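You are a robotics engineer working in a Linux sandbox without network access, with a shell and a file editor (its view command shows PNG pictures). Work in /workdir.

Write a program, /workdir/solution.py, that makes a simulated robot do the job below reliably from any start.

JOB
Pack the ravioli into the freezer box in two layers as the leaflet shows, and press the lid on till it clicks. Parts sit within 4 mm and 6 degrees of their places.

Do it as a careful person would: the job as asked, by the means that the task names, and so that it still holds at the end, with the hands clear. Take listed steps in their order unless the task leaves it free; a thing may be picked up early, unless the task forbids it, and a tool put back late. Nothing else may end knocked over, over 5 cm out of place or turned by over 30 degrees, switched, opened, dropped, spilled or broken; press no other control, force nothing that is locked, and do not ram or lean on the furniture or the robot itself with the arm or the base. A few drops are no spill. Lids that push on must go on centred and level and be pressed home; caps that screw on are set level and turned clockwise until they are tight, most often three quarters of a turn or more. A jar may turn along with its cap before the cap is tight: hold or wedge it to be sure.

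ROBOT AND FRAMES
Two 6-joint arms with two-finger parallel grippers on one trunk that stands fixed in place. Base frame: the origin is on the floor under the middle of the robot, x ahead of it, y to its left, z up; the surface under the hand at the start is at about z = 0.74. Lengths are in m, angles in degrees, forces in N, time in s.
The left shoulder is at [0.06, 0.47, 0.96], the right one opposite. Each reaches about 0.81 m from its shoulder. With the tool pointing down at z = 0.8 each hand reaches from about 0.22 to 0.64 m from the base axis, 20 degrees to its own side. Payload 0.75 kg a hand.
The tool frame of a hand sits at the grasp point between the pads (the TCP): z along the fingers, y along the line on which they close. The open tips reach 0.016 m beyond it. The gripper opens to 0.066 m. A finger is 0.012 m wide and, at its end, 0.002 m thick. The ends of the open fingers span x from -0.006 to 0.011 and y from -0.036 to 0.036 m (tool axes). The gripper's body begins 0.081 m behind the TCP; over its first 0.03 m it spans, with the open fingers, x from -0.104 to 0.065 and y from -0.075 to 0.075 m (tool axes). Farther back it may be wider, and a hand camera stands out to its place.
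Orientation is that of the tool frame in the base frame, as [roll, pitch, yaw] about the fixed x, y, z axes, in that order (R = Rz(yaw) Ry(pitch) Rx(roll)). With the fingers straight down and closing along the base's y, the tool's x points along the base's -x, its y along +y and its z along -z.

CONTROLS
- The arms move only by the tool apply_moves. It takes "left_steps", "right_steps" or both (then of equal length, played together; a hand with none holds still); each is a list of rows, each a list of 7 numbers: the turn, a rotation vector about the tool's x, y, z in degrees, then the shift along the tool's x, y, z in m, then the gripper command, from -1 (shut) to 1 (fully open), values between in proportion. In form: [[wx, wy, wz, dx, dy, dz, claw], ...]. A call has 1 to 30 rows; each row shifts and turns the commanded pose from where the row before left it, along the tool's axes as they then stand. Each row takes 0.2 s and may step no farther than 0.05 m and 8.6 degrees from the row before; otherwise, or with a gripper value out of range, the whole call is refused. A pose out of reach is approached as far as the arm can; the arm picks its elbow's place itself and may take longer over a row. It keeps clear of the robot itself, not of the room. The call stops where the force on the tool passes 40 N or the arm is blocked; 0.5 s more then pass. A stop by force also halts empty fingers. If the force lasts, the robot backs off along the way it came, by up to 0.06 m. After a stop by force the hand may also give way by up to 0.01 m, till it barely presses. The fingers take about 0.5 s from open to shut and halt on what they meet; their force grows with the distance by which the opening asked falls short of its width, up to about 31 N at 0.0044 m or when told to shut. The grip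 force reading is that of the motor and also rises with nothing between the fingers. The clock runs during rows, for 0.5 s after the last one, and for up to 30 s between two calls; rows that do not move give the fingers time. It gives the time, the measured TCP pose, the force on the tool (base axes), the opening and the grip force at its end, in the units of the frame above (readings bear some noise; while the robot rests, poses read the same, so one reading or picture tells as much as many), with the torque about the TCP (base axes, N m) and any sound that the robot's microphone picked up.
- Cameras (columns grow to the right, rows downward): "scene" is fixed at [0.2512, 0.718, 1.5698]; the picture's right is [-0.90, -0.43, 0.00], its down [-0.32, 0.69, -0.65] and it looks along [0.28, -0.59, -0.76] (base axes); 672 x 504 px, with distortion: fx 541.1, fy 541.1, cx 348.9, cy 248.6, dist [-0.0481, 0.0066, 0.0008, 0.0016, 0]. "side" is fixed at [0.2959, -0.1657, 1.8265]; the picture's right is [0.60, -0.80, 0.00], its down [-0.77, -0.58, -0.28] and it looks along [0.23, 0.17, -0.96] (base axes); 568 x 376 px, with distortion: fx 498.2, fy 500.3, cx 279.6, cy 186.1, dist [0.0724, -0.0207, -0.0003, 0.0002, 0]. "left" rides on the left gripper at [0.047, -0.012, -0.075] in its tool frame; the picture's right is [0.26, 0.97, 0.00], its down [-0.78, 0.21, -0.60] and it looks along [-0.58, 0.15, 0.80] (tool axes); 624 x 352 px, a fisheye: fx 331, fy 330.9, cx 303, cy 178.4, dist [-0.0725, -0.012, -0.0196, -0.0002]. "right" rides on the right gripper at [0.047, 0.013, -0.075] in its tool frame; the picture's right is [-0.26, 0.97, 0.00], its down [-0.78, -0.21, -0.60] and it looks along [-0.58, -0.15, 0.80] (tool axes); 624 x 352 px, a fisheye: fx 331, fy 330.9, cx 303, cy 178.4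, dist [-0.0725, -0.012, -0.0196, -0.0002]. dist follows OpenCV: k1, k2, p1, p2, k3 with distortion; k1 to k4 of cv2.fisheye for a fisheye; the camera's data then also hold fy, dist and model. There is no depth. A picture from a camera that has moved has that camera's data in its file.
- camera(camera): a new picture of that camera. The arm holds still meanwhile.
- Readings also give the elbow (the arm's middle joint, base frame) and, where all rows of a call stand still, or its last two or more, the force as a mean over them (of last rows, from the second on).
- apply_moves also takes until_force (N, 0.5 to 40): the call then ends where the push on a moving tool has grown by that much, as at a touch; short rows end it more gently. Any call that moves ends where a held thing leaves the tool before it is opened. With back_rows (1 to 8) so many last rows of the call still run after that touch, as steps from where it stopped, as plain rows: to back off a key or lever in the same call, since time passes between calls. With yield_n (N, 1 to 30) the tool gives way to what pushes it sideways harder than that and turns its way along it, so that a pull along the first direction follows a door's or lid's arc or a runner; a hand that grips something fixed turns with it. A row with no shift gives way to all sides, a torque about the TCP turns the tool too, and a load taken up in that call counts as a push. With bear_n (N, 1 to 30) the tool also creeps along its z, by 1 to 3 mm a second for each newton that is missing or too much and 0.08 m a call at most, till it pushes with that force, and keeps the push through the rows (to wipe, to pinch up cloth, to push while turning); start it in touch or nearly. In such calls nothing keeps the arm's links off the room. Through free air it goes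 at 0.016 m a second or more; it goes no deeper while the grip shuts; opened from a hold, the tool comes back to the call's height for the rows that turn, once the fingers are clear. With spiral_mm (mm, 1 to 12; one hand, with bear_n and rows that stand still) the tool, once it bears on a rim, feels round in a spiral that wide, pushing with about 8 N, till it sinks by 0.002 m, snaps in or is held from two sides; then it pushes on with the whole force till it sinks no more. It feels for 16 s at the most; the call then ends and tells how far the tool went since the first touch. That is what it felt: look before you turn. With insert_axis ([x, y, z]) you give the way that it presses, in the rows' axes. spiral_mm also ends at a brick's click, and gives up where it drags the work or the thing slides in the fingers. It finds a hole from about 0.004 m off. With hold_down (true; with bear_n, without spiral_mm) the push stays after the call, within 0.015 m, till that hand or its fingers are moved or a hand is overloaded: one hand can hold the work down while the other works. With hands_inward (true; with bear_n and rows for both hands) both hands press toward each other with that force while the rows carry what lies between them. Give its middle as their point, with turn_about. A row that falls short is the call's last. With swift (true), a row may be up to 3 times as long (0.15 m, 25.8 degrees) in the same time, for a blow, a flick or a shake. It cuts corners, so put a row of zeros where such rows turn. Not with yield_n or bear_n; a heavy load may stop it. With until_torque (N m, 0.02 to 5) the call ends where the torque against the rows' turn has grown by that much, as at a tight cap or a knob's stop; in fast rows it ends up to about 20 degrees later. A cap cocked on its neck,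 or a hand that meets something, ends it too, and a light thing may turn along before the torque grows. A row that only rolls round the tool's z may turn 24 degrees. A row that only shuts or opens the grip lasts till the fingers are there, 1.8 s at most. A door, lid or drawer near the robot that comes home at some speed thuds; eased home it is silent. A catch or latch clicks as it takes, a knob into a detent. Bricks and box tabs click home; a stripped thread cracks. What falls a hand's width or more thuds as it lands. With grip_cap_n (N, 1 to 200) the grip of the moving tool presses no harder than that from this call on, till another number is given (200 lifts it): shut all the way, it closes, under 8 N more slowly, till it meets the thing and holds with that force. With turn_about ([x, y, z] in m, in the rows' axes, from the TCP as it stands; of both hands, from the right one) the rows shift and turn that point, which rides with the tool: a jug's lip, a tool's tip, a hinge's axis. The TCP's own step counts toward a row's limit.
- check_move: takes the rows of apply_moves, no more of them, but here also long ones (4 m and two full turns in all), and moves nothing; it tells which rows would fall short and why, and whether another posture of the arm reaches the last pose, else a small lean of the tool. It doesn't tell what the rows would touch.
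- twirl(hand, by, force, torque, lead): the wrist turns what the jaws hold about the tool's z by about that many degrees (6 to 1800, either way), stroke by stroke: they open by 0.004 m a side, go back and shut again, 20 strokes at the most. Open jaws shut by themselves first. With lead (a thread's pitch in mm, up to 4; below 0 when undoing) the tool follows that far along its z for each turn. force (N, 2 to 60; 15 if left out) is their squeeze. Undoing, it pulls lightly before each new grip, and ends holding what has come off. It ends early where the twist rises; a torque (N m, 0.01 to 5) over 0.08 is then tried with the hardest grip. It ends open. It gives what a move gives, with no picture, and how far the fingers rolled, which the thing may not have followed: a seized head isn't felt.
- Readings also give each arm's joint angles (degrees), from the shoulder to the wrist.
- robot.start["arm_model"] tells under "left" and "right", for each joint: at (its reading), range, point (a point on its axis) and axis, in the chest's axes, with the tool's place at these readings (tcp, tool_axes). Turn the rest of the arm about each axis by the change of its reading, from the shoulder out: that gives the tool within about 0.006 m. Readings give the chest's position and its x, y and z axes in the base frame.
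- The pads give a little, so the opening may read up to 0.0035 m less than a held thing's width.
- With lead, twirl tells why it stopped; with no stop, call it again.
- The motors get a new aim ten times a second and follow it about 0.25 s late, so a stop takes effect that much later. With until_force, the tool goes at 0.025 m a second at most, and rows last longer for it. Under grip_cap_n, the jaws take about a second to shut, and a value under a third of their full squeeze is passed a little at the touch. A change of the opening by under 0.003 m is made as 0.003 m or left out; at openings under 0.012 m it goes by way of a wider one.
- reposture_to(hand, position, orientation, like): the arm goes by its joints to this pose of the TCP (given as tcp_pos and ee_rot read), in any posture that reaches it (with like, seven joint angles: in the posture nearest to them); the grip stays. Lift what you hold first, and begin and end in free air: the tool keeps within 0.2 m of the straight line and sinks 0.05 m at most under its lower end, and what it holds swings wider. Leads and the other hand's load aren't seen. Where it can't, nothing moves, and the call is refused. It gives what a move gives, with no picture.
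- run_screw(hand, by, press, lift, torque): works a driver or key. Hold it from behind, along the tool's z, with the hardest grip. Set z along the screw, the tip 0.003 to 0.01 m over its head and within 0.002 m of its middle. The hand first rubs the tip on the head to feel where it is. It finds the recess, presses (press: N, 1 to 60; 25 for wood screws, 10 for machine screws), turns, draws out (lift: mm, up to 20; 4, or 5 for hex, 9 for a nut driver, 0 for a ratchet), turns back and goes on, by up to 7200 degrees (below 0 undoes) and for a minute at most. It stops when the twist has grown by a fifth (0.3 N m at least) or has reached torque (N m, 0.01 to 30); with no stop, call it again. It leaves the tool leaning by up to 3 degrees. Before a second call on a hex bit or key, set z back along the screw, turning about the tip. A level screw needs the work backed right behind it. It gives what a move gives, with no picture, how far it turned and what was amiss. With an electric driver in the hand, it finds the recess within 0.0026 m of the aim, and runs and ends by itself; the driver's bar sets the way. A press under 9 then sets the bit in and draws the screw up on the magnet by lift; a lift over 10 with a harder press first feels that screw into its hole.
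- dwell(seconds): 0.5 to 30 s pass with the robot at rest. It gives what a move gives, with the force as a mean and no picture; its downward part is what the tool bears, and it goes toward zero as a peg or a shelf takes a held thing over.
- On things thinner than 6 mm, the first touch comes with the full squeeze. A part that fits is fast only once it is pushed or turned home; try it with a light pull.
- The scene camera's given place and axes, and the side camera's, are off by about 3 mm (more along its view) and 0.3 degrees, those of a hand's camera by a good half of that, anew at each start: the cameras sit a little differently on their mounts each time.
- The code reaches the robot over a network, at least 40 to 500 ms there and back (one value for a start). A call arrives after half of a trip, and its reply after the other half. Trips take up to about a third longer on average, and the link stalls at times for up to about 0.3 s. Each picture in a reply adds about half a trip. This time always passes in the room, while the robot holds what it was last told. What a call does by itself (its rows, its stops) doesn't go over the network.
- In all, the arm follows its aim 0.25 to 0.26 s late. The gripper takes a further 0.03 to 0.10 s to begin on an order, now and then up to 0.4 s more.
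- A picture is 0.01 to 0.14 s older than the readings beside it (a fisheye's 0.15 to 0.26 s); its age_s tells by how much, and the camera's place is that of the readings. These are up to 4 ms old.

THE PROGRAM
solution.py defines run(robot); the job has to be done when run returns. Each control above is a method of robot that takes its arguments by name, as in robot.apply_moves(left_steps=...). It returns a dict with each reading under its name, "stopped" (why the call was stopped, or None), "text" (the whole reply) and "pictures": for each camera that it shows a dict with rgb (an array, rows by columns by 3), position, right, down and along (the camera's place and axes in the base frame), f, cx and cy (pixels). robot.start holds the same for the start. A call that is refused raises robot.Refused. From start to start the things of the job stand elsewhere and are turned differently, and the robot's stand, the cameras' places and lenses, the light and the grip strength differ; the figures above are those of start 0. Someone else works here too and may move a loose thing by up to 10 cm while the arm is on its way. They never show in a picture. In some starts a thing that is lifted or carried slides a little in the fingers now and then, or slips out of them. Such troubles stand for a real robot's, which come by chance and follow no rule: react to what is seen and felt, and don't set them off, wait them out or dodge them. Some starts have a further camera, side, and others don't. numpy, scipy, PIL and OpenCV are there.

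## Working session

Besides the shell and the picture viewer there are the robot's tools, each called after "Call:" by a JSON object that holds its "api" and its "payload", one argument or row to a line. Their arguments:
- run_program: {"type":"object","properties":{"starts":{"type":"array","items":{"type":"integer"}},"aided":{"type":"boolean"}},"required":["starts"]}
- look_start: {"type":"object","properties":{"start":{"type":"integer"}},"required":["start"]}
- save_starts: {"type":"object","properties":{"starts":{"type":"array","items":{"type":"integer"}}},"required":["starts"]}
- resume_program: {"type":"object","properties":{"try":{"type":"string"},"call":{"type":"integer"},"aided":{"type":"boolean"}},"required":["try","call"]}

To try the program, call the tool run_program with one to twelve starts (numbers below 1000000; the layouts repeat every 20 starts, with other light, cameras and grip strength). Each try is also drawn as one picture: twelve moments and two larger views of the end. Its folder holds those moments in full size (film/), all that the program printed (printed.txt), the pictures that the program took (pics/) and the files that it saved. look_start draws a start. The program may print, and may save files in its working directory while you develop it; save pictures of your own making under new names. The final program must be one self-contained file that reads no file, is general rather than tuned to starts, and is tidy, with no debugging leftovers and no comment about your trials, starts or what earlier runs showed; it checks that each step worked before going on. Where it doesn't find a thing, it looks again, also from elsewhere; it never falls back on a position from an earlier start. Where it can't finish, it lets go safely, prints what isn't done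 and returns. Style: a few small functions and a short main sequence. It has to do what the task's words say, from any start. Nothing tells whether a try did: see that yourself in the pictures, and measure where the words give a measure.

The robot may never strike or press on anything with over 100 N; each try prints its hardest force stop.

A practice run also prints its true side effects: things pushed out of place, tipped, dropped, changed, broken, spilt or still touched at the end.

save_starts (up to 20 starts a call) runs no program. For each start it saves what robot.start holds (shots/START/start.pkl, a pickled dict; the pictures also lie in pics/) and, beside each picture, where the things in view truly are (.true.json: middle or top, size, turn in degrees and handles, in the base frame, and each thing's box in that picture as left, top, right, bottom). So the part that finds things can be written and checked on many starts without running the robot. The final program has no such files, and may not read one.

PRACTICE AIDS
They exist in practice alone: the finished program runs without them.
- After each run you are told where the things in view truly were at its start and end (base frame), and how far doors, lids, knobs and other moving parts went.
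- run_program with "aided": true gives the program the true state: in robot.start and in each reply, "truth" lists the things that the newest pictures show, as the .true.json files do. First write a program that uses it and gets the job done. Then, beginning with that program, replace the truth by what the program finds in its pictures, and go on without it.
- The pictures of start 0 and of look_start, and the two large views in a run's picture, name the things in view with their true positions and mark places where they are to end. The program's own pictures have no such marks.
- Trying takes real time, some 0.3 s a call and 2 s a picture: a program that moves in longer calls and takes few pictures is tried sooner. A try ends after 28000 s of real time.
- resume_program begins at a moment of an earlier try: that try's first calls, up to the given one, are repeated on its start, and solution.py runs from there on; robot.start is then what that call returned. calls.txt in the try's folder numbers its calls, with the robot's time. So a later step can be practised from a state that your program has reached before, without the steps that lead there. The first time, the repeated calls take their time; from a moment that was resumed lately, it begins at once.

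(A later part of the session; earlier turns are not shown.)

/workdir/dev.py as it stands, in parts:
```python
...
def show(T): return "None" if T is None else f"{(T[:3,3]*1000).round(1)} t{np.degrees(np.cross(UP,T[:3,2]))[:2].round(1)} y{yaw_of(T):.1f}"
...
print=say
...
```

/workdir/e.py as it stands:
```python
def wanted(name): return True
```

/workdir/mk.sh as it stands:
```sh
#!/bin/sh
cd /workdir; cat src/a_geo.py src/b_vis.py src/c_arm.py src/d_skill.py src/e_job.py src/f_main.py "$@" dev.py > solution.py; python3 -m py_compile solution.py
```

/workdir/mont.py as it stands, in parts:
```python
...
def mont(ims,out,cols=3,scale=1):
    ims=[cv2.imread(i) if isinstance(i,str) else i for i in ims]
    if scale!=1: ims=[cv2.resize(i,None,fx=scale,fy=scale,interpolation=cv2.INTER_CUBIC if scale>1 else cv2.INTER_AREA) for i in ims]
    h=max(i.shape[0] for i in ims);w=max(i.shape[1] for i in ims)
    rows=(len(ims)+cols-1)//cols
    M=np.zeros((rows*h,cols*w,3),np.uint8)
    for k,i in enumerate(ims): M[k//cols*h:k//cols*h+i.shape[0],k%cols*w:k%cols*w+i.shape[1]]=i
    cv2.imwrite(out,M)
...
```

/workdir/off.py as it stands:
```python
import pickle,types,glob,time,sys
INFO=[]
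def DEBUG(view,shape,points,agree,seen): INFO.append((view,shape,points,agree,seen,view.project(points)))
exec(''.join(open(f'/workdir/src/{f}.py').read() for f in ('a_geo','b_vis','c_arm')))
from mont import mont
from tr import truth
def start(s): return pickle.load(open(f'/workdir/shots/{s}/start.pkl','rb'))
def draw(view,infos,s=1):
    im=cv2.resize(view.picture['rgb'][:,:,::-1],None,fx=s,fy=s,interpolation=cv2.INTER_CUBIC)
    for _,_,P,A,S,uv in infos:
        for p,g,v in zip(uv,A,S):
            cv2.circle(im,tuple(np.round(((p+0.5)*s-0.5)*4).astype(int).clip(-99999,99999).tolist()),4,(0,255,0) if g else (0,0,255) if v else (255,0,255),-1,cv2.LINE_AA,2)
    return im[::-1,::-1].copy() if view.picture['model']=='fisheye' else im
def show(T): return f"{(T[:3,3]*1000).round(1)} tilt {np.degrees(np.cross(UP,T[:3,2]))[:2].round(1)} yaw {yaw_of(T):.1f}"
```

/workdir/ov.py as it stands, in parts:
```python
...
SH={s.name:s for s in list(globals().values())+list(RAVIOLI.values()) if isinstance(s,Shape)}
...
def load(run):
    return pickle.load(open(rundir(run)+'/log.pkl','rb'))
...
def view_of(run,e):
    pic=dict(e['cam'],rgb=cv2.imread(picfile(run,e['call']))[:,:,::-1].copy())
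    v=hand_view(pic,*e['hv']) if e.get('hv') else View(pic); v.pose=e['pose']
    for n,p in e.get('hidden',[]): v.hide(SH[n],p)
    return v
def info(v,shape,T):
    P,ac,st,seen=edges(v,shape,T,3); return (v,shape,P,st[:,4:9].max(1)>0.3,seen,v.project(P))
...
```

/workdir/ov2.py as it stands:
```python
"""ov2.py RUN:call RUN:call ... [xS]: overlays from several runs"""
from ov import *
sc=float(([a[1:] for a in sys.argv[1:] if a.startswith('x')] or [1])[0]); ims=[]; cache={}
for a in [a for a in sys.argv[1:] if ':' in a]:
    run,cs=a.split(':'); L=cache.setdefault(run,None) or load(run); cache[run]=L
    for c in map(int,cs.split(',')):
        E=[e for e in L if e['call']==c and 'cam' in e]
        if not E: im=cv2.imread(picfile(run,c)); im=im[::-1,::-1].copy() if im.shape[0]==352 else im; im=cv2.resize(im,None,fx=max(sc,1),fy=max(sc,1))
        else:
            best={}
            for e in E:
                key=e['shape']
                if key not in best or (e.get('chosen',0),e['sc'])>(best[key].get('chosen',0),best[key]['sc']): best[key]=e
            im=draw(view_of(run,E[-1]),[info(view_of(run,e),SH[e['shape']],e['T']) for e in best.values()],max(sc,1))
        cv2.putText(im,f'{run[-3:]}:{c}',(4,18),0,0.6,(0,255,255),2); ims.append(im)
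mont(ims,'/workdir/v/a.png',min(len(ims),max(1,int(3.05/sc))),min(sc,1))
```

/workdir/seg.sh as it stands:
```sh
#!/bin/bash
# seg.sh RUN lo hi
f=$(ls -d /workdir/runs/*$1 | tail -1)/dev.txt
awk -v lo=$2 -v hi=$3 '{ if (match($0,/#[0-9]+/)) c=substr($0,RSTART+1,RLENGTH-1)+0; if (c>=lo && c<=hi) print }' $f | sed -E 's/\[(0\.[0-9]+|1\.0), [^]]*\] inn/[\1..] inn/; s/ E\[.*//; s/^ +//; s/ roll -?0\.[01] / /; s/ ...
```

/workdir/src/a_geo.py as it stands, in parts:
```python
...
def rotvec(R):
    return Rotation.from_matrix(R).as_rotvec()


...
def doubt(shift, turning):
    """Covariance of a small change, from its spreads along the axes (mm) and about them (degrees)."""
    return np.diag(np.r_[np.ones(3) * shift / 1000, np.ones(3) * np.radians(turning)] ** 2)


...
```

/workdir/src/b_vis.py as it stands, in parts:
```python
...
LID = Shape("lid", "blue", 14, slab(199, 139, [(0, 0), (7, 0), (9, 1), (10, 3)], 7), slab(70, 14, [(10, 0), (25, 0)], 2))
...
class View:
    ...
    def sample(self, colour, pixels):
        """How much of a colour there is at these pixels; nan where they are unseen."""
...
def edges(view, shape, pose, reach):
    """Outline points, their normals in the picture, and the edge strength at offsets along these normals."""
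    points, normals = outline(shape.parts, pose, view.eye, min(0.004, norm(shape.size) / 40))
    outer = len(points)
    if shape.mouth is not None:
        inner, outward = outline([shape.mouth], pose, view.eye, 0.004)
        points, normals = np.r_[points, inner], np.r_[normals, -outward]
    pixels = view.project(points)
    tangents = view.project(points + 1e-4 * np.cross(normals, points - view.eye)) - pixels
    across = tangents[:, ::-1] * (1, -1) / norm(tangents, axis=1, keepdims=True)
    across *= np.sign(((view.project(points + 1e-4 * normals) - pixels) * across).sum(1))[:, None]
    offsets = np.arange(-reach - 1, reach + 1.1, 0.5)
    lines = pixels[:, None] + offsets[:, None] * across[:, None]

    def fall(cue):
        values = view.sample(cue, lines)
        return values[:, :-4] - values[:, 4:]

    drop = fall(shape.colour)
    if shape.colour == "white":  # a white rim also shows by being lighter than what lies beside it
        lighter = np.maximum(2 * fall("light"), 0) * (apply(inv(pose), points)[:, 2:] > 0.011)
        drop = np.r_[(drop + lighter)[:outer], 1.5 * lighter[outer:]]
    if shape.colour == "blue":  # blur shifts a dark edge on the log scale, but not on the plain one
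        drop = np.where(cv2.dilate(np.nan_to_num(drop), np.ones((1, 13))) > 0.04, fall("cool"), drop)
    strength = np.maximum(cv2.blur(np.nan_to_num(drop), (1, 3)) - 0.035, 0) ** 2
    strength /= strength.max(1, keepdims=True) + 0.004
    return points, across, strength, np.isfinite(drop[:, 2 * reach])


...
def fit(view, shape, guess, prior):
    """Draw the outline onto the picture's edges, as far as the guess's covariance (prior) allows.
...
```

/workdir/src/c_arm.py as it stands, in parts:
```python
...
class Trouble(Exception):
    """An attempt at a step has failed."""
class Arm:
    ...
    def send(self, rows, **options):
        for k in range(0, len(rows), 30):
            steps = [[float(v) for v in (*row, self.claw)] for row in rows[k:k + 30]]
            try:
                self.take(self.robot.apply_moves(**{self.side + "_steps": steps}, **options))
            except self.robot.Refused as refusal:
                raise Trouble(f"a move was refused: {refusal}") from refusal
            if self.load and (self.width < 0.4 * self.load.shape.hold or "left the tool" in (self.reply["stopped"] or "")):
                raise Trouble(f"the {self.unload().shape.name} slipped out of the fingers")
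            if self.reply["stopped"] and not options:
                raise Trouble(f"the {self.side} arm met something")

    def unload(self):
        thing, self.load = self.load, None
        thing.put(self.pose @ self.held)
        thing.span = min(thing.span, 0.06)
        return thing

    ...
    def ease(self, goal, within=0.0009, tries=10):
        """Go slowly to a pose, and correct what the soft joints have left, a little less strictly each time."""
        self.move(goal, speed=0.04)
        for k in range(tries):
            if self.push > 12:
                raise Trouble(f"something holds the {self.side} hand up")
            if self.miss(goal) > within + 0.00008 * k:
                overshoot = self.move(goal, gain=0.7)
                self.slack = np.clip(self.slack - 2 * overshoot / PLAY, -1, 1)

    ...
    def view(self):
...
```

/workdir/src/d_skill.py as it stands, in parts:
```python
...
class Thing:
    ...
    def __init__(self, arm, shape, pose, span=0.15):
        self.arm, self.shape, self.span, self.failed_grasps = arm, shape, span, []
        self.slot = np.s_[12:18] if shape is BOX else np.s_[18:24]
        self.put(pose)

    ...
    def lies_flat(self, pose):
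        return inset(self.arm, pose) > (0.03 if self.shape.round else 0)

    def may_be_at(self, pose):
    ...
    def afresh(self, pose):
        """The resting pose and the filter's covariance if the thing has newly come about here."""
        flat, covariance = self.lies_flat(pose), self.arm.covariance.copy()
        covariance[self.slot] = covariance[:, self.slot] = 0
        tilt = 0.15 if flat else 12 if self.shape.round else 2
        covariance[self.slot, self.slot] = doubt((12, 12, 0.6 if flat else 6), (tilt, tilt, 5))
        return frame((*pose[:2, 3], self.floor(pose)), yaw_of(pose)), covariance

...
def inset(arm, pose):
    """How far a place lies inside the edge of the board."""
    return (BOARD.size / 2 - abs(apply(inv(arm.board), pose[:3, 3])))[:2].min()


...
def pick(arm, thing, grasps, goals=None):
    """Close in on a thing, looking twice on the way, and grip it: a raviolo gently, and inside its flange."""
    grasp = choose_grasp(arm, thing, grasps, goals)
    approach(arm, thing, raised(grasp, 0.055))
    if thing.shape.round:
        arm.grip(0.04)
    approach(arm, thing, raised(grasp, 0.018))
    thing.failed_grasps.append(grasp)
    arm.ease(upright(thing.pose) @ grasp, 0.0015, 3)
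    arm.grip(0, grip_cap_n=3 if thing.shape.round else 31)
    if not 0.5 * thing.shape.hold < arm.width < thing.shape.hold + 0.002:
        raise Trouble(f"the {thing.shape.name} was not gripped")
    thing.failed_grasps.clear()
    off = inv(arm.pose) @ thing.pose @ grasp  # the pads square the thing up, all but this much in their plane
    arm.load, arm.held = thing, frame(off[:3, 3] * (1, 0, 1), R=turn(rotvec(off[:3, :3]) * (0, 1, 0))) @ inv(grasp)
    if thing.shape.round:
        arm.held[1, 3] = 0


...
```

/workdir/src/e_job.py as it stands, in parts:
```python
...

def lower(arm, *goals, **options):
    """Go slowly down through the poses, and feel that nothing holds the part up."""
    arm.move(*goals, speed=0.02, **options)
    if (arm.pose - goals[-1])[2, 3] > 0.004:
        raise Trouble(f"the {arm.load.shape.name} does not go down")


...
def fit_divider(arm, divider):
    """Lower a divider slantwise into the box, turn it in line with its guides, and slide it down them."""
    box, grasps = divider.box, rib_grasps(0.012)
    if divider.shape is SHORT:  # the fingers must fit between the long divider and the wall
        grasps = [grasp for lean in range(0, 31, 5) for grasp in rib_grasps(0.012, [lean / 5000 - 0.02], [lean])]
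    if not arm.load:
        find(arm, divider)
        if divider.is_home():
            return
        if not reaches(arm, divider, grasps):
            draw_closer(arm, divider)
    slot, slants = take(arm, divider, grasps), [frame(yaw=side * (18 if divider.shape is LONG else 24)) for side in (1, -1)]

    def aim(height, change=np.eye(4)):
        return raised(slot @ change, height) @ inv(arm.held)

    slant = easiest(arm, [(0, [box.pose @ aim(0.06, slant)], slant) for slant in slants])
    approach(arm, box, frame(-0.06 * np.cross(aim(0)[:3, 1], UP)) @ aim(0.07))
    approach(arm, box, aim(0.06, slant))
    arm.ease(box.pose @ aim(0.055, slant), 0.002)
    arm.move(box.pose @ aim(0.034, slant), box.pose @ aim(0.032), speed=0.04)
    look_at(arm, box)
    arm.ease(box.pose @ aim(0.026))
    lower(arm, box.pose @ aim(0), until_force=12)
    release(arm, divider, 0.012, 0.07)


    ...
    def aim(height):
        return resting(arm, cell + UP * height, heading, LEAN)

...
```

View /workdir/v/a.png

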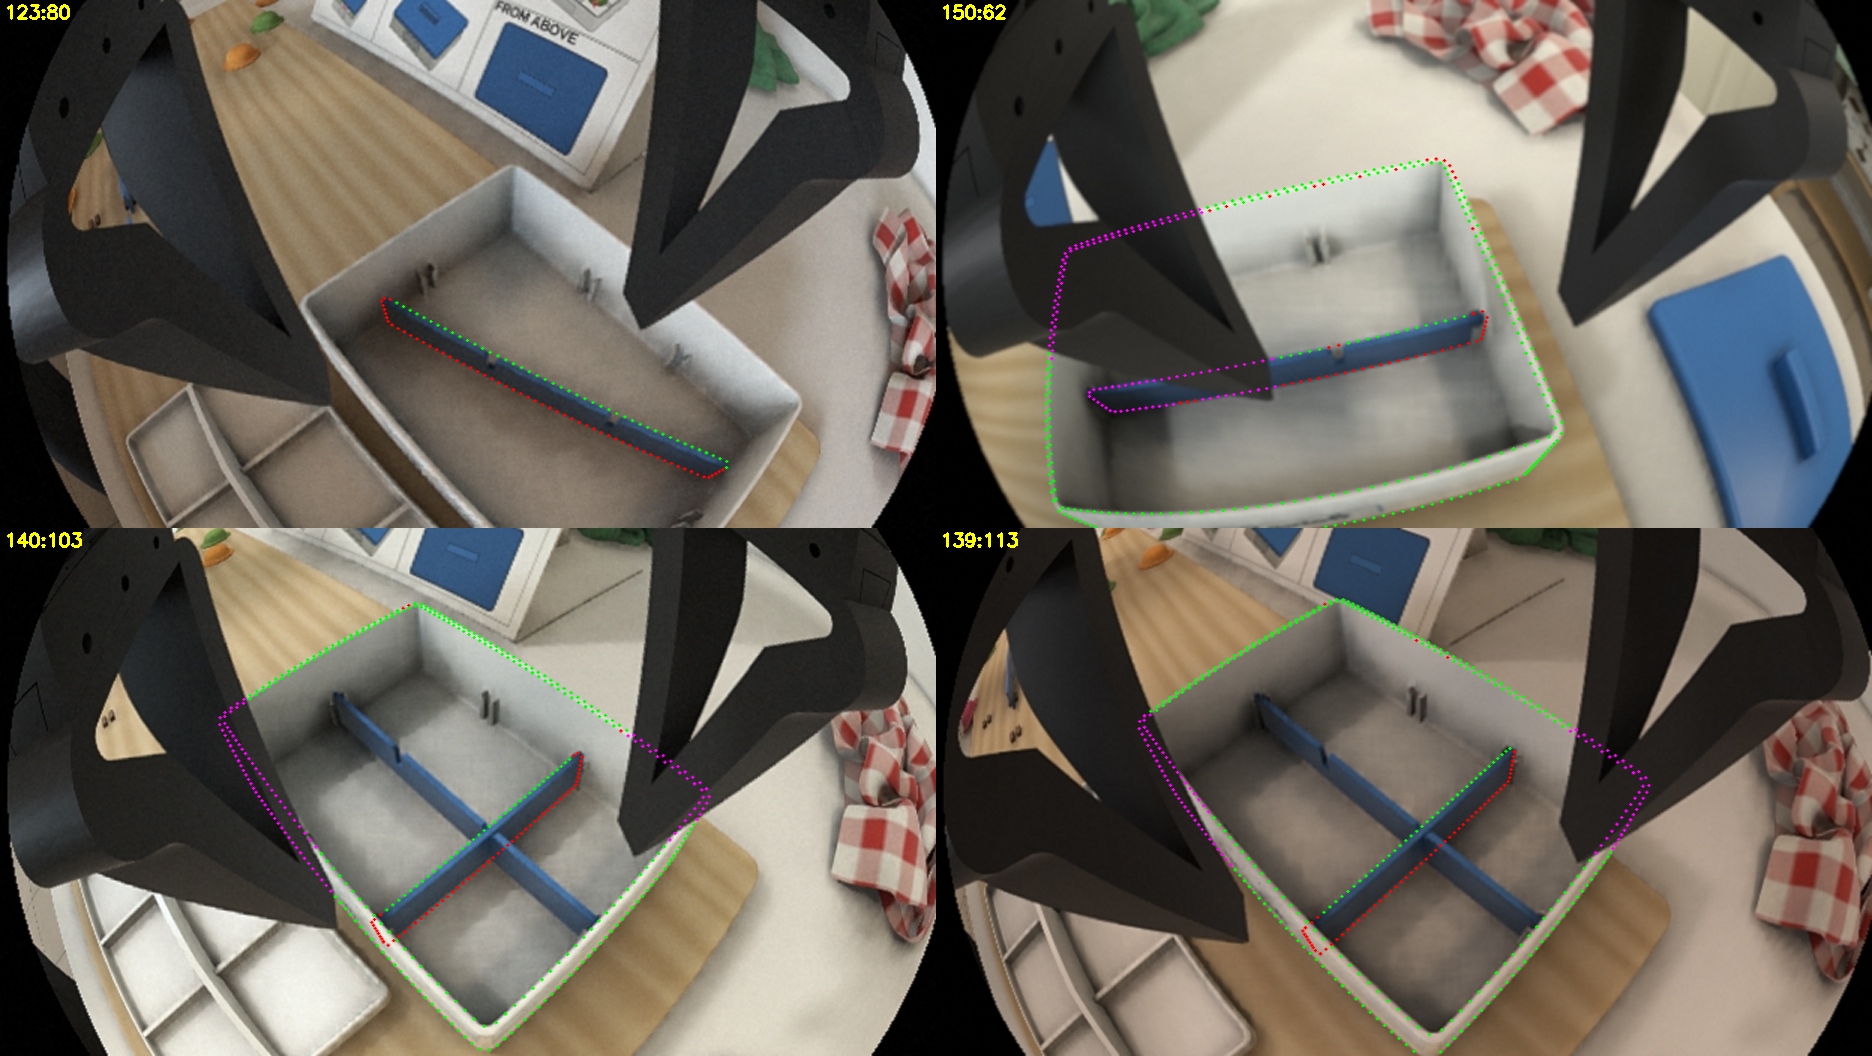

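```bash
cd /workdir && cp -r src old/src8 && python3 - <<'E'
import re
p='src/b_vis.py'; s=open(p).read()
old='''        drop = np.where(cv2.dilate(np.nan_to_num(drop), np.ones((1, 13))) > 0.04, fall("cool"), drop)
'''
new='''        shade = np.exp(-1.25 * np.nan_to_num(view.sample("light", lines)).mean(1, keepdims=True))
        drop = np.where(cv2.dilate(np.nan_to_num(drop), np.ones((1, 13))) > 0.04, shade * fall("cool"), drop)
'''
assert old in s; open(p,'w').write(s.replace(old,new))
E
cat > t49.py <<'E'
from ov import *
import collections
R=collections.defaultdict(list)
for d in sorted(glob.glob('runs/022*'))+sorted(glob.glob('runs/019*')):
    run=d[5:]; L=load(run)
    for e in L:
        if 'cam' in e and SH[e['shape']].colour=='blue' and (e.get('chosen') or e['pose'][2,3]<0.3):
            v=view_of(run,e); F=fit(v,SH[e['shape']],e['guess'],e['prior'])
            kind='hand' if e['pose'][2,3]<0.3 else 'inbox' if e['T'][2,3]>0.7545 and 'div' in e['shape'] else 'free'
            dl=inv(e['T'])@F.pose
            R[e['shape'],kind].append((e['sc'],F.share,*(dl[:3,3]*1000),*np.degrees(rotvec(dl[:3,:3])),d[-3:],e['call'],run))
np.set_printoptions(precision=2,suppress=True,linewidth=200)
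for k,v in sorted(R.items()):
    A=np.array([x[:8] for x in v]); print(k,len(v),'old',np.percentile(A[:,0],[0,10,50]),'new',np.percentile(A[:,1],[0,10,50]),'rms d',np.sqrt((A[:,2:]**2).mean(0)))
    print('    low:',[(x[10][2:3]+x[8],x[9],round(float(x[0]),2),round(float(x[1]),2)) for x in sorted(v,key=lambda x:x[1])[:6]])
E
python3 t49.py
```

```text
('lid', 'free') 112 old [0.22 0.52 0.77] new [0.16 0.54 0.77] rms d [0.15 0.41 0.06 0.02 0.01 0.32]
    low: [('2132', 36, 0.22, 0.16), ('2132', 24, 0.22, 0.23), ('2132', 48, 0.23, 0.23), ('2132', 84, 0.23, 0.23), ('2132', 96, 0.22, 0.23), ('2132', 72, 0.24, 0.24)]
('lid', 'hand') 54 old [0.36 0.57 0.62] new [0.46 0.57 0.62] rms d [0.05 0.   0.01 0.   0.02 0.  ]
    low: [('9125', 664, 0.36, 0.46), ('9134', 664, 0.56, 0.56), ('9134', 664, 0.56, 0.56), ('9134', 666, 0.56, 0.56), ('9134', 666, 0.56, 0.56), ('9123', 689, 0.57, 0.57)]
('long divider', 'free') 64 old [0.35 0.5  0.74] new [0.49 0.64 0.81] rms d [0.11 0.03 0.03 0.01 0.01 0.02]
    low: [('9134', 36, 0.49, 0.49), ('9140', 41, 0.5, 0.51), ('9134', 34, 0.5, 0.55), ('2137', 42, 0.52, 0.56), ('2140', 52, 0.51, 0.57), ('9125', 38, 0.54, 0.63)]
('long divider', 'hand') 302 old [0.   0.18 0.4 ] new [0.   0.32 0.44] rms d [0.07 0.03 0.16 0.01 0.32 0.02]
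    low: [('2123', 138, 0.0, 0.0), ('9139', 45, 0.0, 0.0), ('2123', 170, 0.05, 0.05), ('2123', 154, 0.08, 0.15), ('2123', 154, 0.15, 0.15), ('2123', 170, 0.18, 0.18)]
('long divider', 'inbox') 70 old [0.12 0.28 0.34] new [0.19 0.49 0.85] rms d [2.51 2.05 0.92 0.66 0.12 1.3 ]
    low: [('2123', 187, 0.36, 0.19), ('2123', 195, 0.12, 0.26), ('2123', 191, 0.28, 0.29), ('2123', 180, 0.28, 0.41), ('2123', 189, 0.28, 0.42), ('2123', 182, 0.15, 0.46)]
('short divider', 'free') 96 old [0.38 0.56 0.88] new [0.26 0.68 0.92] rms d [0.04 0.51 0.01 0.02 0.   0.68]
    low: [('2139', 115, 0.67, 0.26), ('9150', 88, 0.38, 0.4), ('9123', 78, 0.53, 0.54), ('2140', 107, 0.56, 0.57), ('9150', 94, 0.46, 0.62), ('9150', 106, 0.52, 0.63)]
('short divider', 'hand') 296 old [0.09 0.21 0.49] new [0.17 0.37 0.56] rms d [0.11 0.03 0.17 0.01 0.22 0.02]
    low: [('9139', 103, 0.13, 0.17), ('2140', 124, 0.11, 0.2), ('9139', 101, 0.17, 0.21), ('9123', 84, 0.2, 0.21), ('2140', 124, 0.11, 0.22), ('2120', 133, 0.12, 0.22)]
('short divider', 'inbox') 36 old [0.37 0.39 0.75] new [0.61 0.76 0.88] rms d [0.27 0.11 0.15 0.19 0.05 0.05]
    low: [('9139', 96, 0.42, 0.61), ('9139', 94, 0.61, 0.73), ('2139', 146, 0.39, 0.74), ('9150', 127, 0.54, 0.76), ('2120', 97, 0.4, 0.76), ('9139', 90, 0.37, 0.76)]
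```

```bash
cd /workdir && cat > t50.py <<'E'
from ov import *
ims=[]
for a in sys.argv[1:]:
    run,c=a.split(':'); c=int(c); L=load(run)
    E=[e for e in L if e['call']==c and 'cam' in e and SH[e['shape']].colour=='blue']
    for e in E:
        v=view_of(run,e); F=fit(v,SH[e['shape']],e['guess'],e['prior'])
        print(a,e['shape'],e.get('chosen'),round(e['sc'],2),round(F.share,2),show(e['guess']),'|',show(e['T']),'|',show(F.pose))
        if e.get('chosen') or e is E[0] and not any(x.get('chosen') for x in E):
            im=draw(v,[info(v,SH[e['shape']],F.pose)],1.5); cv2.putText(im,a,(4,18),0,0.6,(0,255,255),2); ims.append(im)
mont(ims,'/workdir/v/a.png',2,1)
E
python3 t50.py 022_start139:115 019_start150:88 022_start123:187 019_start139:96
```

```text
022_start139:115 short divider False 0.82 0.88 [401.9  72.3 752. ] tilt [0. 0.] yaw 90.3 | [391.5  76.4 751.9] tilt [ 0. -0.] yaw 90.1 | [391.5  76.4 751.9] tilt [ 0. -0.] yaw 90.1
022_start139:115 short divider False 0.82 0.88 [401.9  72.3 752. ] tilt [0. 0.] yaw 90.3 | [391.5  76.4 751.9] tilt [ 0. -0.] yaw 90.1 | [391.5  76.4 751.9] tilt [ 0. -0.] yaw 90.1
022_start139:115 short divider False 0.82 0.88 [389.9  72.3 752. ] tilt [0. 0.] yaw 90.3 | [391.5  76.4 752. ] tilt [ 0. -0.] yaw 90.1 | [391.5  76.4 752. ] tilt [ 0. -0.] yaw 90.1
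022_start139:115 short divider False 0.59 0.68 [389.8 100.3 752. ] tilt [0. 0.] yaw 90.3 | [391.5 100.5 752. ] tilt [ 0. -0.] yaw 89.9 | [391.5 100.4 752. ] tilt [ 0. -0.] yaw 89.9
022_start139:115 short divider False 0.59 0.64 [394.   44.3 752. ] tilt [0. 0.] yaw 90.3 | [391.6  44.4 752. ] tilt [-0. -0.] yaw 90.1 | [391.6  44.4 752. ] tilt [-0. -0.] yaw 90.1
022_start139:115 short divider False 0.61 0.69 [409.8 100.4 752. ] tilt [0. 0.] yaw 66.3 | [392.1  91.5 751.9] tilt [-0.1 -0. ] yaw 88.9 | [392.3  98.7 751.9] tilt [-0. -0.] yaw 88.5
022_start139:115 short divider False 0.04 0.59 [377.8 100.2 752. ] tilt [0. 0.] yaw 114.3 | [379.4  99.7 752. ] tilt [0. 0.] yaw 112.6 | [390.  108.6 752.1] tilt [ 0.1 -0. ] yaw 93.0
022_start139:115 short divider True 0.67 0.26 [409.9  72.4 752. ] tilt [0. 0.] yaw 66.3 | [392.5  76.6 751.9] tilt [-0. -0.] yaw 88.3 | [397.4  76.3 751.9] tilt [-0.  0.] yaw 81.7
022_start139:115 short divider False 0.09 0.87 [373.9  68.2 752. ] tilt [0. 0.] yaw 114.3 | [381.9  69.9 752. ] tilt [0. 0.] yaw 110.2 | [391.   76.4 752. ] tilt [ 0. -0.] yaw 91.2
019_start150:88 short divider False 0.38 0.4 [446.7 121.3 752. ] tilt [0. 0.] yaw 89.3 | [446.2 121.3 751.9] tilt [ 0. -0.] yaw 88.6 | [446.2 121.3 751.9] tilt [ 0. -0.] yaw 88.5
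019_start150:88 short divider True 0.38 0.4 [446.7 121.3 752. ] tilt [0. 0.] yaw 89.3 | [446.2 121.3 751.9] tilt [ 0. -0.] yaw 88.6 | [446.3 121.3 751.9] tilt [ 0. -0.] yaw 88.5
019_start150:88 short divider False 0.6 0.62 [442.9 137.4 752. ] tilt [0. 0.] yaw 89.3 | [446.4 140.1 751.9] tilt [ 0. -0.] yaw 89.0 | [446.4 140.1 751.9] tilt [ 0. -0.] yaw 89.0
019_start150:88 short divider False 0.23 0.34 [418.9 137.7 752. ] tilt [0. 0.] yaw 119.3 | [431.3 137.7 752.1] tilt [0. 0.] yaw 113.5 | [434.  138.8 752.1] tilt [0. 0.] yaw 109.1
019_start150:88 short divider False 0.47 0.51 [466.9 137.1 752. ] tilt [0. 0.] yaw 65.3 | [452.  139.1 751.8] tilt [-0.1 -0. ] yaw 81.7 | [451.2 139.2 751.8] tilt [-0.1 -0. ] yaw 82.6
019_start150:88 short divider False 0.3 0.35 [450.6 109.3 752. ] tilt [0. 0.] yaw 71.3 | [447.1 110.2 751.9] tilt [-0. -0.] yaw 83.6 | [446.9 110.2 751.9] tilt [-0. -0.] yaw 84.2
019_start150:88 short divider False 0.33 0.35 [442.6 109.4 752. ] tilt [0. 0.] yaw 95.3 | [445.4 109.1 752. ] tilt [ 0. -0.] yaw 90.6 | [445.5 109.1 752. ] tilt [ 0. -0.] yaw 90.3
019_start150:88 short divider False 0.08 0.13 [434.5 105.5 752. ] tilt [0. 0.] yaw 125.3 | [441.8 109.5 752. ] tilt [0. 0.] yaw 122.9 | [442.7 109.3 752. ] tilt [0. 0.] yaw 120.6
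019_start150:88 short divider False 0.02 0.11 [418.5 105.7 752. ] tilt [0. 0.] yaw 149.3 | [416.2 101.8 752. ] tilt [-0.  0.] yaw 148.3 | [422.5 111.4 752. ] tilt [0. 0.] yaw 146.4
019_start150:88 short divider False 0.07 0.1 [458.6 109.2 752. ] tilt [0. 0.] yaw 47.3 | [461.6 106.6 752. ] tilt [-0.  0.] yaw 48.9 | [460.9 107.2 752. ] tilt [-0.  0.] yaw 50.1
022_start123:187 long divider True 0.36 0.19 [ 545.8 -446.   755.9] tilt [0. 0.] yaw 89.3 | [ 556.4 -446.2  757.2] tilt [ 0.1 -0. ] yaw 88.6 | [ 540.  -450.5  757.2] tilt [-0.7  0.5] yaw 98.9
022_start123:187 long divider False 0.36 0.19 [ 545.8 -446.   755.9] tilt [0. 0.] yaw 89.3 | [ 556.5 -446.2  757.1] tilt [ 0. -0.] yaw 88.6 | [ 540.3 -450.3  756.8] tilt [-0.6  0.5] yaw 99.1
022_start123:187 long divider False 0.34 0.23 [ 557.9 -442.1  755.9] tilt [0. 0.] yaw 83.3 | [ 557.7 -441.9  755.8] tilt [-0.4 -0.1] yaw 87.9 | [ 558.6 -444.1  754.6] tilt [ 0.2 -1. ] yaw 80.6
019_start139:96 short divider True 0.42 0.61 [ 550.5 -319.8  755.8] tilt [-0. -0.] yaw 89.3 | [ 550.3 -319.7  755.6] tilt [-0.  -0.3] yaw 89.2 | [ 550.3 -319.4  755.6] tilt [-0.  -0.3] yaw 89.3
019_start139:96 short divider False 0.42 0.56 [ 550.5 -319.8  755.8] tilt [-0. -0.] yaw 89.3 | [ 550.2 -319.3  755.6] tilt [-0.  -0.2] yaw 89.2 | [ 550.3 -318.3  755.6] tilt [-0.  -0.3] yaw 89.4
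019_start139:96 short divider False 0.42 0.55 [ 550.5 -319.8  755.9] tilt [0. 0.] yaw 89.3 | [ 550.3 -318.4  755.7] tilt [-0.  -0.2] yaw 89.3 | [ 550.4 -316.1  755.7] tilt [-0.  -0.3] yaw 89.4
019_start139:96 short divider False 0.27 0.35 [ 541.5 -399.7  752. ] tilt [0. 0.] yaw 77.3 | [ 548.4 -398.5  751.9] tilt [-0.  -0.2] yaw 87.0 | [ 548.8 -400.1  751.9] tilt [ 0.  -0.3] yaw 87.7
```

```bash
cd /workdir && ./seg.sh 022_start132 0 40 220; python3 ov2.py 022_start132:20,24,36 x1
```

```text
mv#1 l to [424.4 252.8 959. ] hd -30.8 lean -0.0 off [-1.6 0.4 -4.4] r[ 0.1 0.9 -0.1] F[-3.2, 2.7, -0.6] st 0.00
== room for the hands call 1 clock 2.3
mv#2 r to [ 471.6 -381. 897.8] hd 12.2 lean -0.0 off [-3. 1.8 -4.6] r[ 0.8 1.1 -0.2] F[-3.2, -0.9, -0.1] st 0.00
spot#3 lid [ 552.2 -361.7 752. ] y90.8 [0.95] inn[16.7 8.4 -0.2] v1.1 
mv#4 r to [ 552.2 -361.7 821. ] hd -89.2 lean -0.0 off [ 1.1 -0.5 -3.2] r[-0. 0.3 0.1] F[0.8, 0.7, 1.8] st 0.00
spot#5 lid [ 555.1 -360.9 752. ] y91.1 [0.76] inn[0.7 1.2 1.8] v1.3 
mv#6 r to [ 555.1 -360.9 784. ] hd -88.9 lean -0.0 off [-2.3 -0.5 -5.4] r[0. 0.8 0. ] F[1.9, -0.2, 1.6] st 0.00
spot#7 lid [ 555.3 -361.1 752. ] y91.2 [0.75] inn[0.2 0.1 0.1] v1.3 
mv#8 r to [ 555.3 -361.1 766. ] hd -88.8 lean -0.0 off [-3. -0.4 -3.7] r[ 0. 0.8 -0.2] F[-2.1, -0.1, 6.6] st 0.00
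mv#9 r to [ 555.3 -361.1 766. ] hd -88.8 lean -0.0 off [-0.6 0.5 -2.7] r[0.2 0.3 0.1] F[-2.5, -1.0, -2.0] st 0.00
mv#10 r to [ 555.3 -361.1 766. ] hd -88.8 lean -0.0 off [ 0.3 -0.6 -2.2] r[-0.1 0.1 -0. ] F[4.5, 0.9, -1.4] st 0.00
grip#11 right 0.0000 {'grip_cap_n': 31} -> w 0.0133 F 26.6 at [ 555.3 -361.4 763.7] hd -88.9 lean 0.1 roll -0.2
!! call 12 stopped: stopped in row 16 (right hand): the held thing left the tool; the commanded pose is now the measured one
the lid slipped out of the fingers
grip#13 right 0.0050 {} -> w 0.0061 F 0.2 at [ 494.5 -531. 853. ] hd -37.6 lean 0.1 roll 0.2
mv#14 r to [ 494.5 -531. 855. ] hd -37.6 lean 0.1 roll 0.2 off [ 0.6 -0.1 4.7] r[-0.1 -0.4 -0. ] F[-0.7, 0.4, -2.7] st 0.00
grip#15 right 0.0660 {} -> w 0.0661 F 0.0 at [ 495.8 -531.3 861.9] hd -37.7 lean 0.5 roll 0.4
mv#16 l to [424.4 252.8 959. ] hd -30.8 lean -0.0 off [ 1.1 -1. 2.6] r[-0.6 -0.2 0. ] F[2.6, -3.1, 0.7] st 0.00
mv#17 r to [ 461.8 -151. 905. ] hd 38.4 lean -0.0 off [-0.5 -2.8 -2.6] r[-1.4 -0.9 0.2] F[-3.8, -4.5, -1.6] st 0.00
spot#18 box [ 525.1 -100.5 751.8] y90.9 [0.66..] inn[ 7.1 5.9 -0.9] v0.8 TRUE [ 525 -100 779] y-90 t0
mv#19 r to [ 438.5 -523. 872.6] hd -8.0 lean -0.0 off [ 0.4 4.2 -2.2] r[ 1.2 -0.1 0.2] F[-3.2, 0.8, -0.8] st 0.00
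spot#20 lid NOT SEEN [ 494.2 -530.8 752. ] y142.4 [0.54..] inn[ 8.4 -6.4 -0. ] vinf 
mv#21 r to [ 439.2 -572.3 899.6] hd 37.0 lean -0.0 off [ 0.8 -0.3 -1.9] r[ 0.2 -0.4 -0.1] F[-0.6, 1.0, -2.8] st 0.00
spot#22 lid [ 498.2 -506.6 752.3] y133.2 [0.72..] inn[ 6.7 29.1 1.4] v0.9 
mv#23 r to [ 498.2 -506.6 821.3] hd -46.8 lean -0.0 off [-0.8 0.1 -0.5] r[ 0.1 0.5 -0.3] F[0.2, -0.2, 1.3] st 0.00
spot#24 lid NOT SEEN [ 498.2 -506.6 752.3] y133.2 [0.22..] inn[-0.4 0.1 -0.2] v0.9 
the lid is not where it was
grip#25 right 0.0711 {} -> w 0.0661 F 0.1 at [ 497. -506.2 820.5] hd -47.0 lean -0.4 roll -0.3
mv#26 r to [ 497. -506.2 854.4] hd -47.0 lean -0.4 roll -0.3 off [-0.5 0.3 -1.6] r[ 0. 0.1 -0.1] F[0.5, 0.2, -3.0] st 0.00
grip#27 right 0.0660 {} -> w 0.0661 F 0.0 at [ 496.8 -505.8 853.3] hd -47.1 lean -0.4 roll -0.2
mv#28 l to [424.4 252.8 959. ] hd -30.8 lean -0.0 off [-0.2 0.7 -1.5] r[0.3 0.1 0. ] F[0.3, -0.2, 1.4] st 0.00
mv#29 r to [ 469.2 -144.9 905. ] hd 38.5 lean -0.0 off [ 1.1 -3.7 -7.2] r[-1.2 -0.1 -0.1] F[-5.3, -4.8, -1.0] st 0.07
spot#30 box [ 527.8 -103.9 751.7] y91.6 [0.67..] inn[ 3.4 -4.5 -0.7] v0.8 TRUE [ 525 -100 779] y-90 t0
mv#31 r to [ 442.2 -501.9 872.6] hd -4.8 lean -0.0 off [-1.1 3. -3.3] r[0.7 0. 0.2] F[4.2, -0.1, 0.1] st 0.00
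spot#32 lid NOT SEEN [ 498.2 -506.6 752. ] y133.2 [0.51..] inn[3.1 1.7 0.4] vinf 
mv#33 r to [ 445.6 -551.1 899.6] hd 40.2 lean -0.0 off [-1.8 0.8 -3.6] r[ 0.5 0.5 -0.2] F[-0.3, 1.4, -2.4] st 0.00
spot#34 lid [ 498.6 -506. 752.3] y133.5 [0.68..] inn[1.3 1.5 1. ] v0.9 
mv#35 r to [ 498.6 -506. 821.3] hd -46.5 lean -0.0 off [ 1. -0.9 0.5] r[-0.2 0.2 0. ] F[0.5, -0.3, 2.0] st 0.00
spot#36 lid NOT SEEN [ 498.6 -506. 752.3] y133.5 [0.22..] inn[-0.2 0.2 -0.1] v0.9 
the lid is not where it was
grip#37 right 0.0711 {} -> w 0.0661 F 0.1 at [ 499.1 -506.8 821.1] hd -46.5 lean 0.0 roll -0.2
mv#38 r to [ 499.1 -506.8 854.5] hd -46.5 lean 0.0 roll -0.2 off [-1. 0.6 -2.9] r[ 0.1 -0. 0. ] F[0.0, 0.2, -2.5] st 0.00
grip#39 right 0.0660 {} -> w 0.0661 F 0.1 at [ 498.3 -506.2 852.1] hd -46.5 lean -0.0 roll -0.2
mv#40 l to [424.4 252.8 959. ] hd -30.8 lean -0.0 off [-0.9 0.4 -3.7] r[ 0.5 0.4 -0.2] F[0.0, 1.3, -2.8] st 0.00
```

View /workdir/v/a.png

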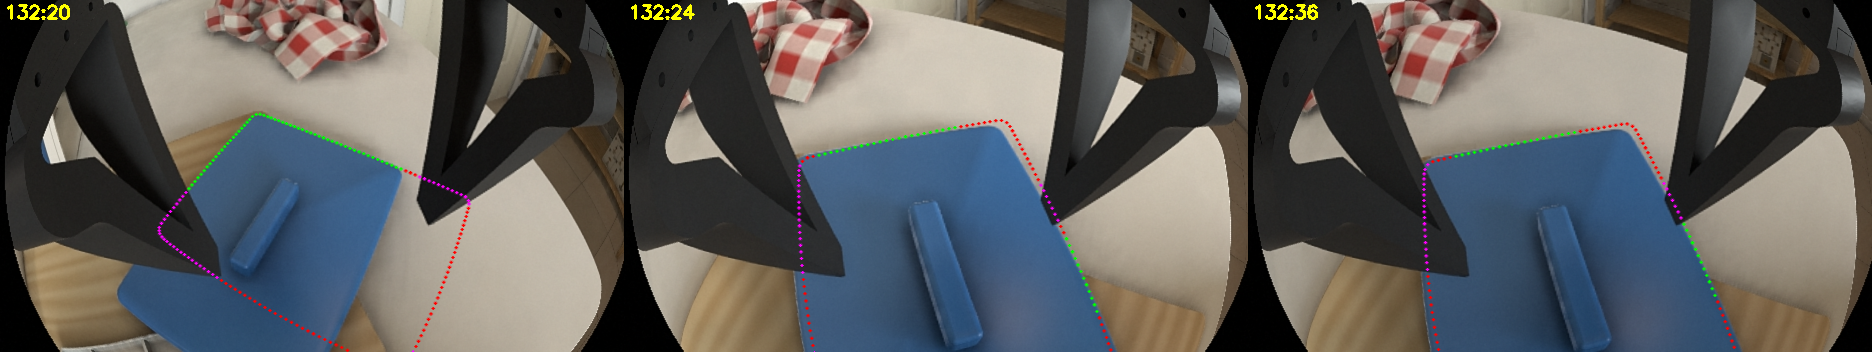

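```bash
cd /workdir && python3 - <<'E'
def sub(p,old,new):
    s=open(p).read(); assert s.count(old)==1,(p,old,s.count(old)); open(p,'w').write(s.replace(old,new))
sub('src/c_arm.py','''                raise Trouble(f"the {self.unload().shape.name} slipped out of the fingers")
''','''                self.load.dropped = True
                raise Trouble(f"the {self.unload().shape.name} slipped out of the fingers")
''')
sub('src/c_arm.py','gain=0.7','gain=0.85')
sub('src/d_skill.py','''        self.arm, self.shape, self.span, self.failed_grasps = arm, shape, span, []
''','''        self.arm, self.shape, self.span, self.failed_grasps, self.dropped = arm, shape, span, [], False
''')
sub('src/d_skill.py','''        return inset(self.arm, pose) > (0.03 if self.shape.round else 0)
''','''        return not self.dropped and inset(self.arm, pose) > (0.03 if self.shape.round else 0)
''')
sub('src/d_skill.py','12 if self.shape.round else 2\n','12 if self.shape.round else 3\n')
sub('src/d_skill.py','''    thing.failed_grasps.clear()
''','''    thing.failed_grasps, thing.dropped = [], False
''')
sub('src/e_job.py','''def lower(arm, *goals, **options):''','''def lower(arm, *goals, margin=0.004, **options):''')
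sub('src/e_job.py','''[2, 3] > 0.004:''','''[2, 3] > margin:''')
sub('src/e_job.py','''    lower(arm, box.pose @ aim(0), until_force=12)
''','''    lower(arm, box.pose @ aim(0), margin=0.009, until_force=12)  # it may have slid down in the fingers, unseen
''')
E
cat > t51.py <<'E'
from ov import *
run='022_start132'; L=load(run)
for c in (20,22,24,32,34,36):
    E=[e for e in L if e['call']==c and 'cam' in e]
    for e in E[:4]:
        v=view_of(run,e); pr=e['prior']+doubt((0,0,6),(3,3,0)); F=fit(v,LID,e['guess'],pr); print(c,round(e['sc'],2),round(F.share,2),show(F.pose))
E
python3 t51.py; ./mk.sh e.py
```

```text
20 0.54 0.9 [ 501.7 -501.9  756.5] tilt [ 6.  -0.7] yaw 133.5
20 0.54 0.9 [ 501.7 -501.8  756.6] tilt [ 6.  -0.7] yaw 133.4
20 0.53 0.9 [ 501.7 -501.7  757.2] tilt [ 6.1 -0.3] yaw 133.1
20 0.38 0.51 [ 541.9 -501.1  754.5] tilt [ 1.6 -2.9] yaw -137.1
22 0.72 0.95 [ 501.5 -502.9  756.5] tilt [ 5.4 -0.4] yaw 133.0
22 0.72 0.95 [ 501.5 -502.9  756.5] tilt [ 5.5 -0.4] yaw 133.0
22 0.72 0.95 [ 501.4 -502.5  756.2] tilt [ 5.  -0.8] yaw 132.7
22 0.35 0.6 [ 511.9 -515.9  758.3] tilt [4.1 0.6] yaw 132.8
24 0.22 0.78 [ 499.6 -506.   757.5] tilt [ 6.3 -0.2] yaw 134.0
24 0.4 0.78 [ 499.7 -505.8  757.4] tilt [ 5.9 -0.2] yaw 134.6
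24 0.41 0.78 [ 499.8 -505.8  757.4] tilt [ 5.9 -0.2] yaw 134.6
24 0.3 0.41 [ 523.1 -526.   755.1] tilt [1.5 1.7] yaw 135.8
32 0.51 0.88 [ 501.4 -505.1  757.2] tilt [5.7 0.1] yaw 134.1
32 0.51 0.88 [ 501.4 -505.1  757.2] tilt [5.7 0.1] yaw 134.1
32 0.51 0.88 [ 501.4 -505.1  757.2] tilt [5.7 0.1] yaw 134.1
32 0.52 0.88 [ 501.3 -505.   757.2] tilt [5.7 0.1] yaw 134.1
34 0.68 0.94 [ 500.4 -506.6  756.3] tilt [ 5.2 -0.3] yaw 133.8
34 0.68 0.94 [ 500.4 -506.6  756.3] tilt [ 5.2 -0.3] yaw 133.8
34 0.68 0.94 [ 500.4 -506.6  756.3] tilt [ 5.2 -0.2] yaw 133.8
34 0.36 0.65 [ 510.1 -517.9  758.1] tilt [4.1 1.1] yaw 133.9
36 0.22 0.77 [ 499.4 -505.8  757.5] tilt [ 6. -0.] yaw 134.1
36 0.38 0.77 [ 499.4 -505.8  757.4] tilt [ 5.8 -0.1] yaw 134.6
36 0.38 0.77 [ 499.1 -505.6  757.4] tilt [ 5.7 -0.4] yaw 134.7
36 0.31 0.4 [ 543.2 -469.4  751.2] tilt [ 2.2 -0.8] yaw 133.5
```

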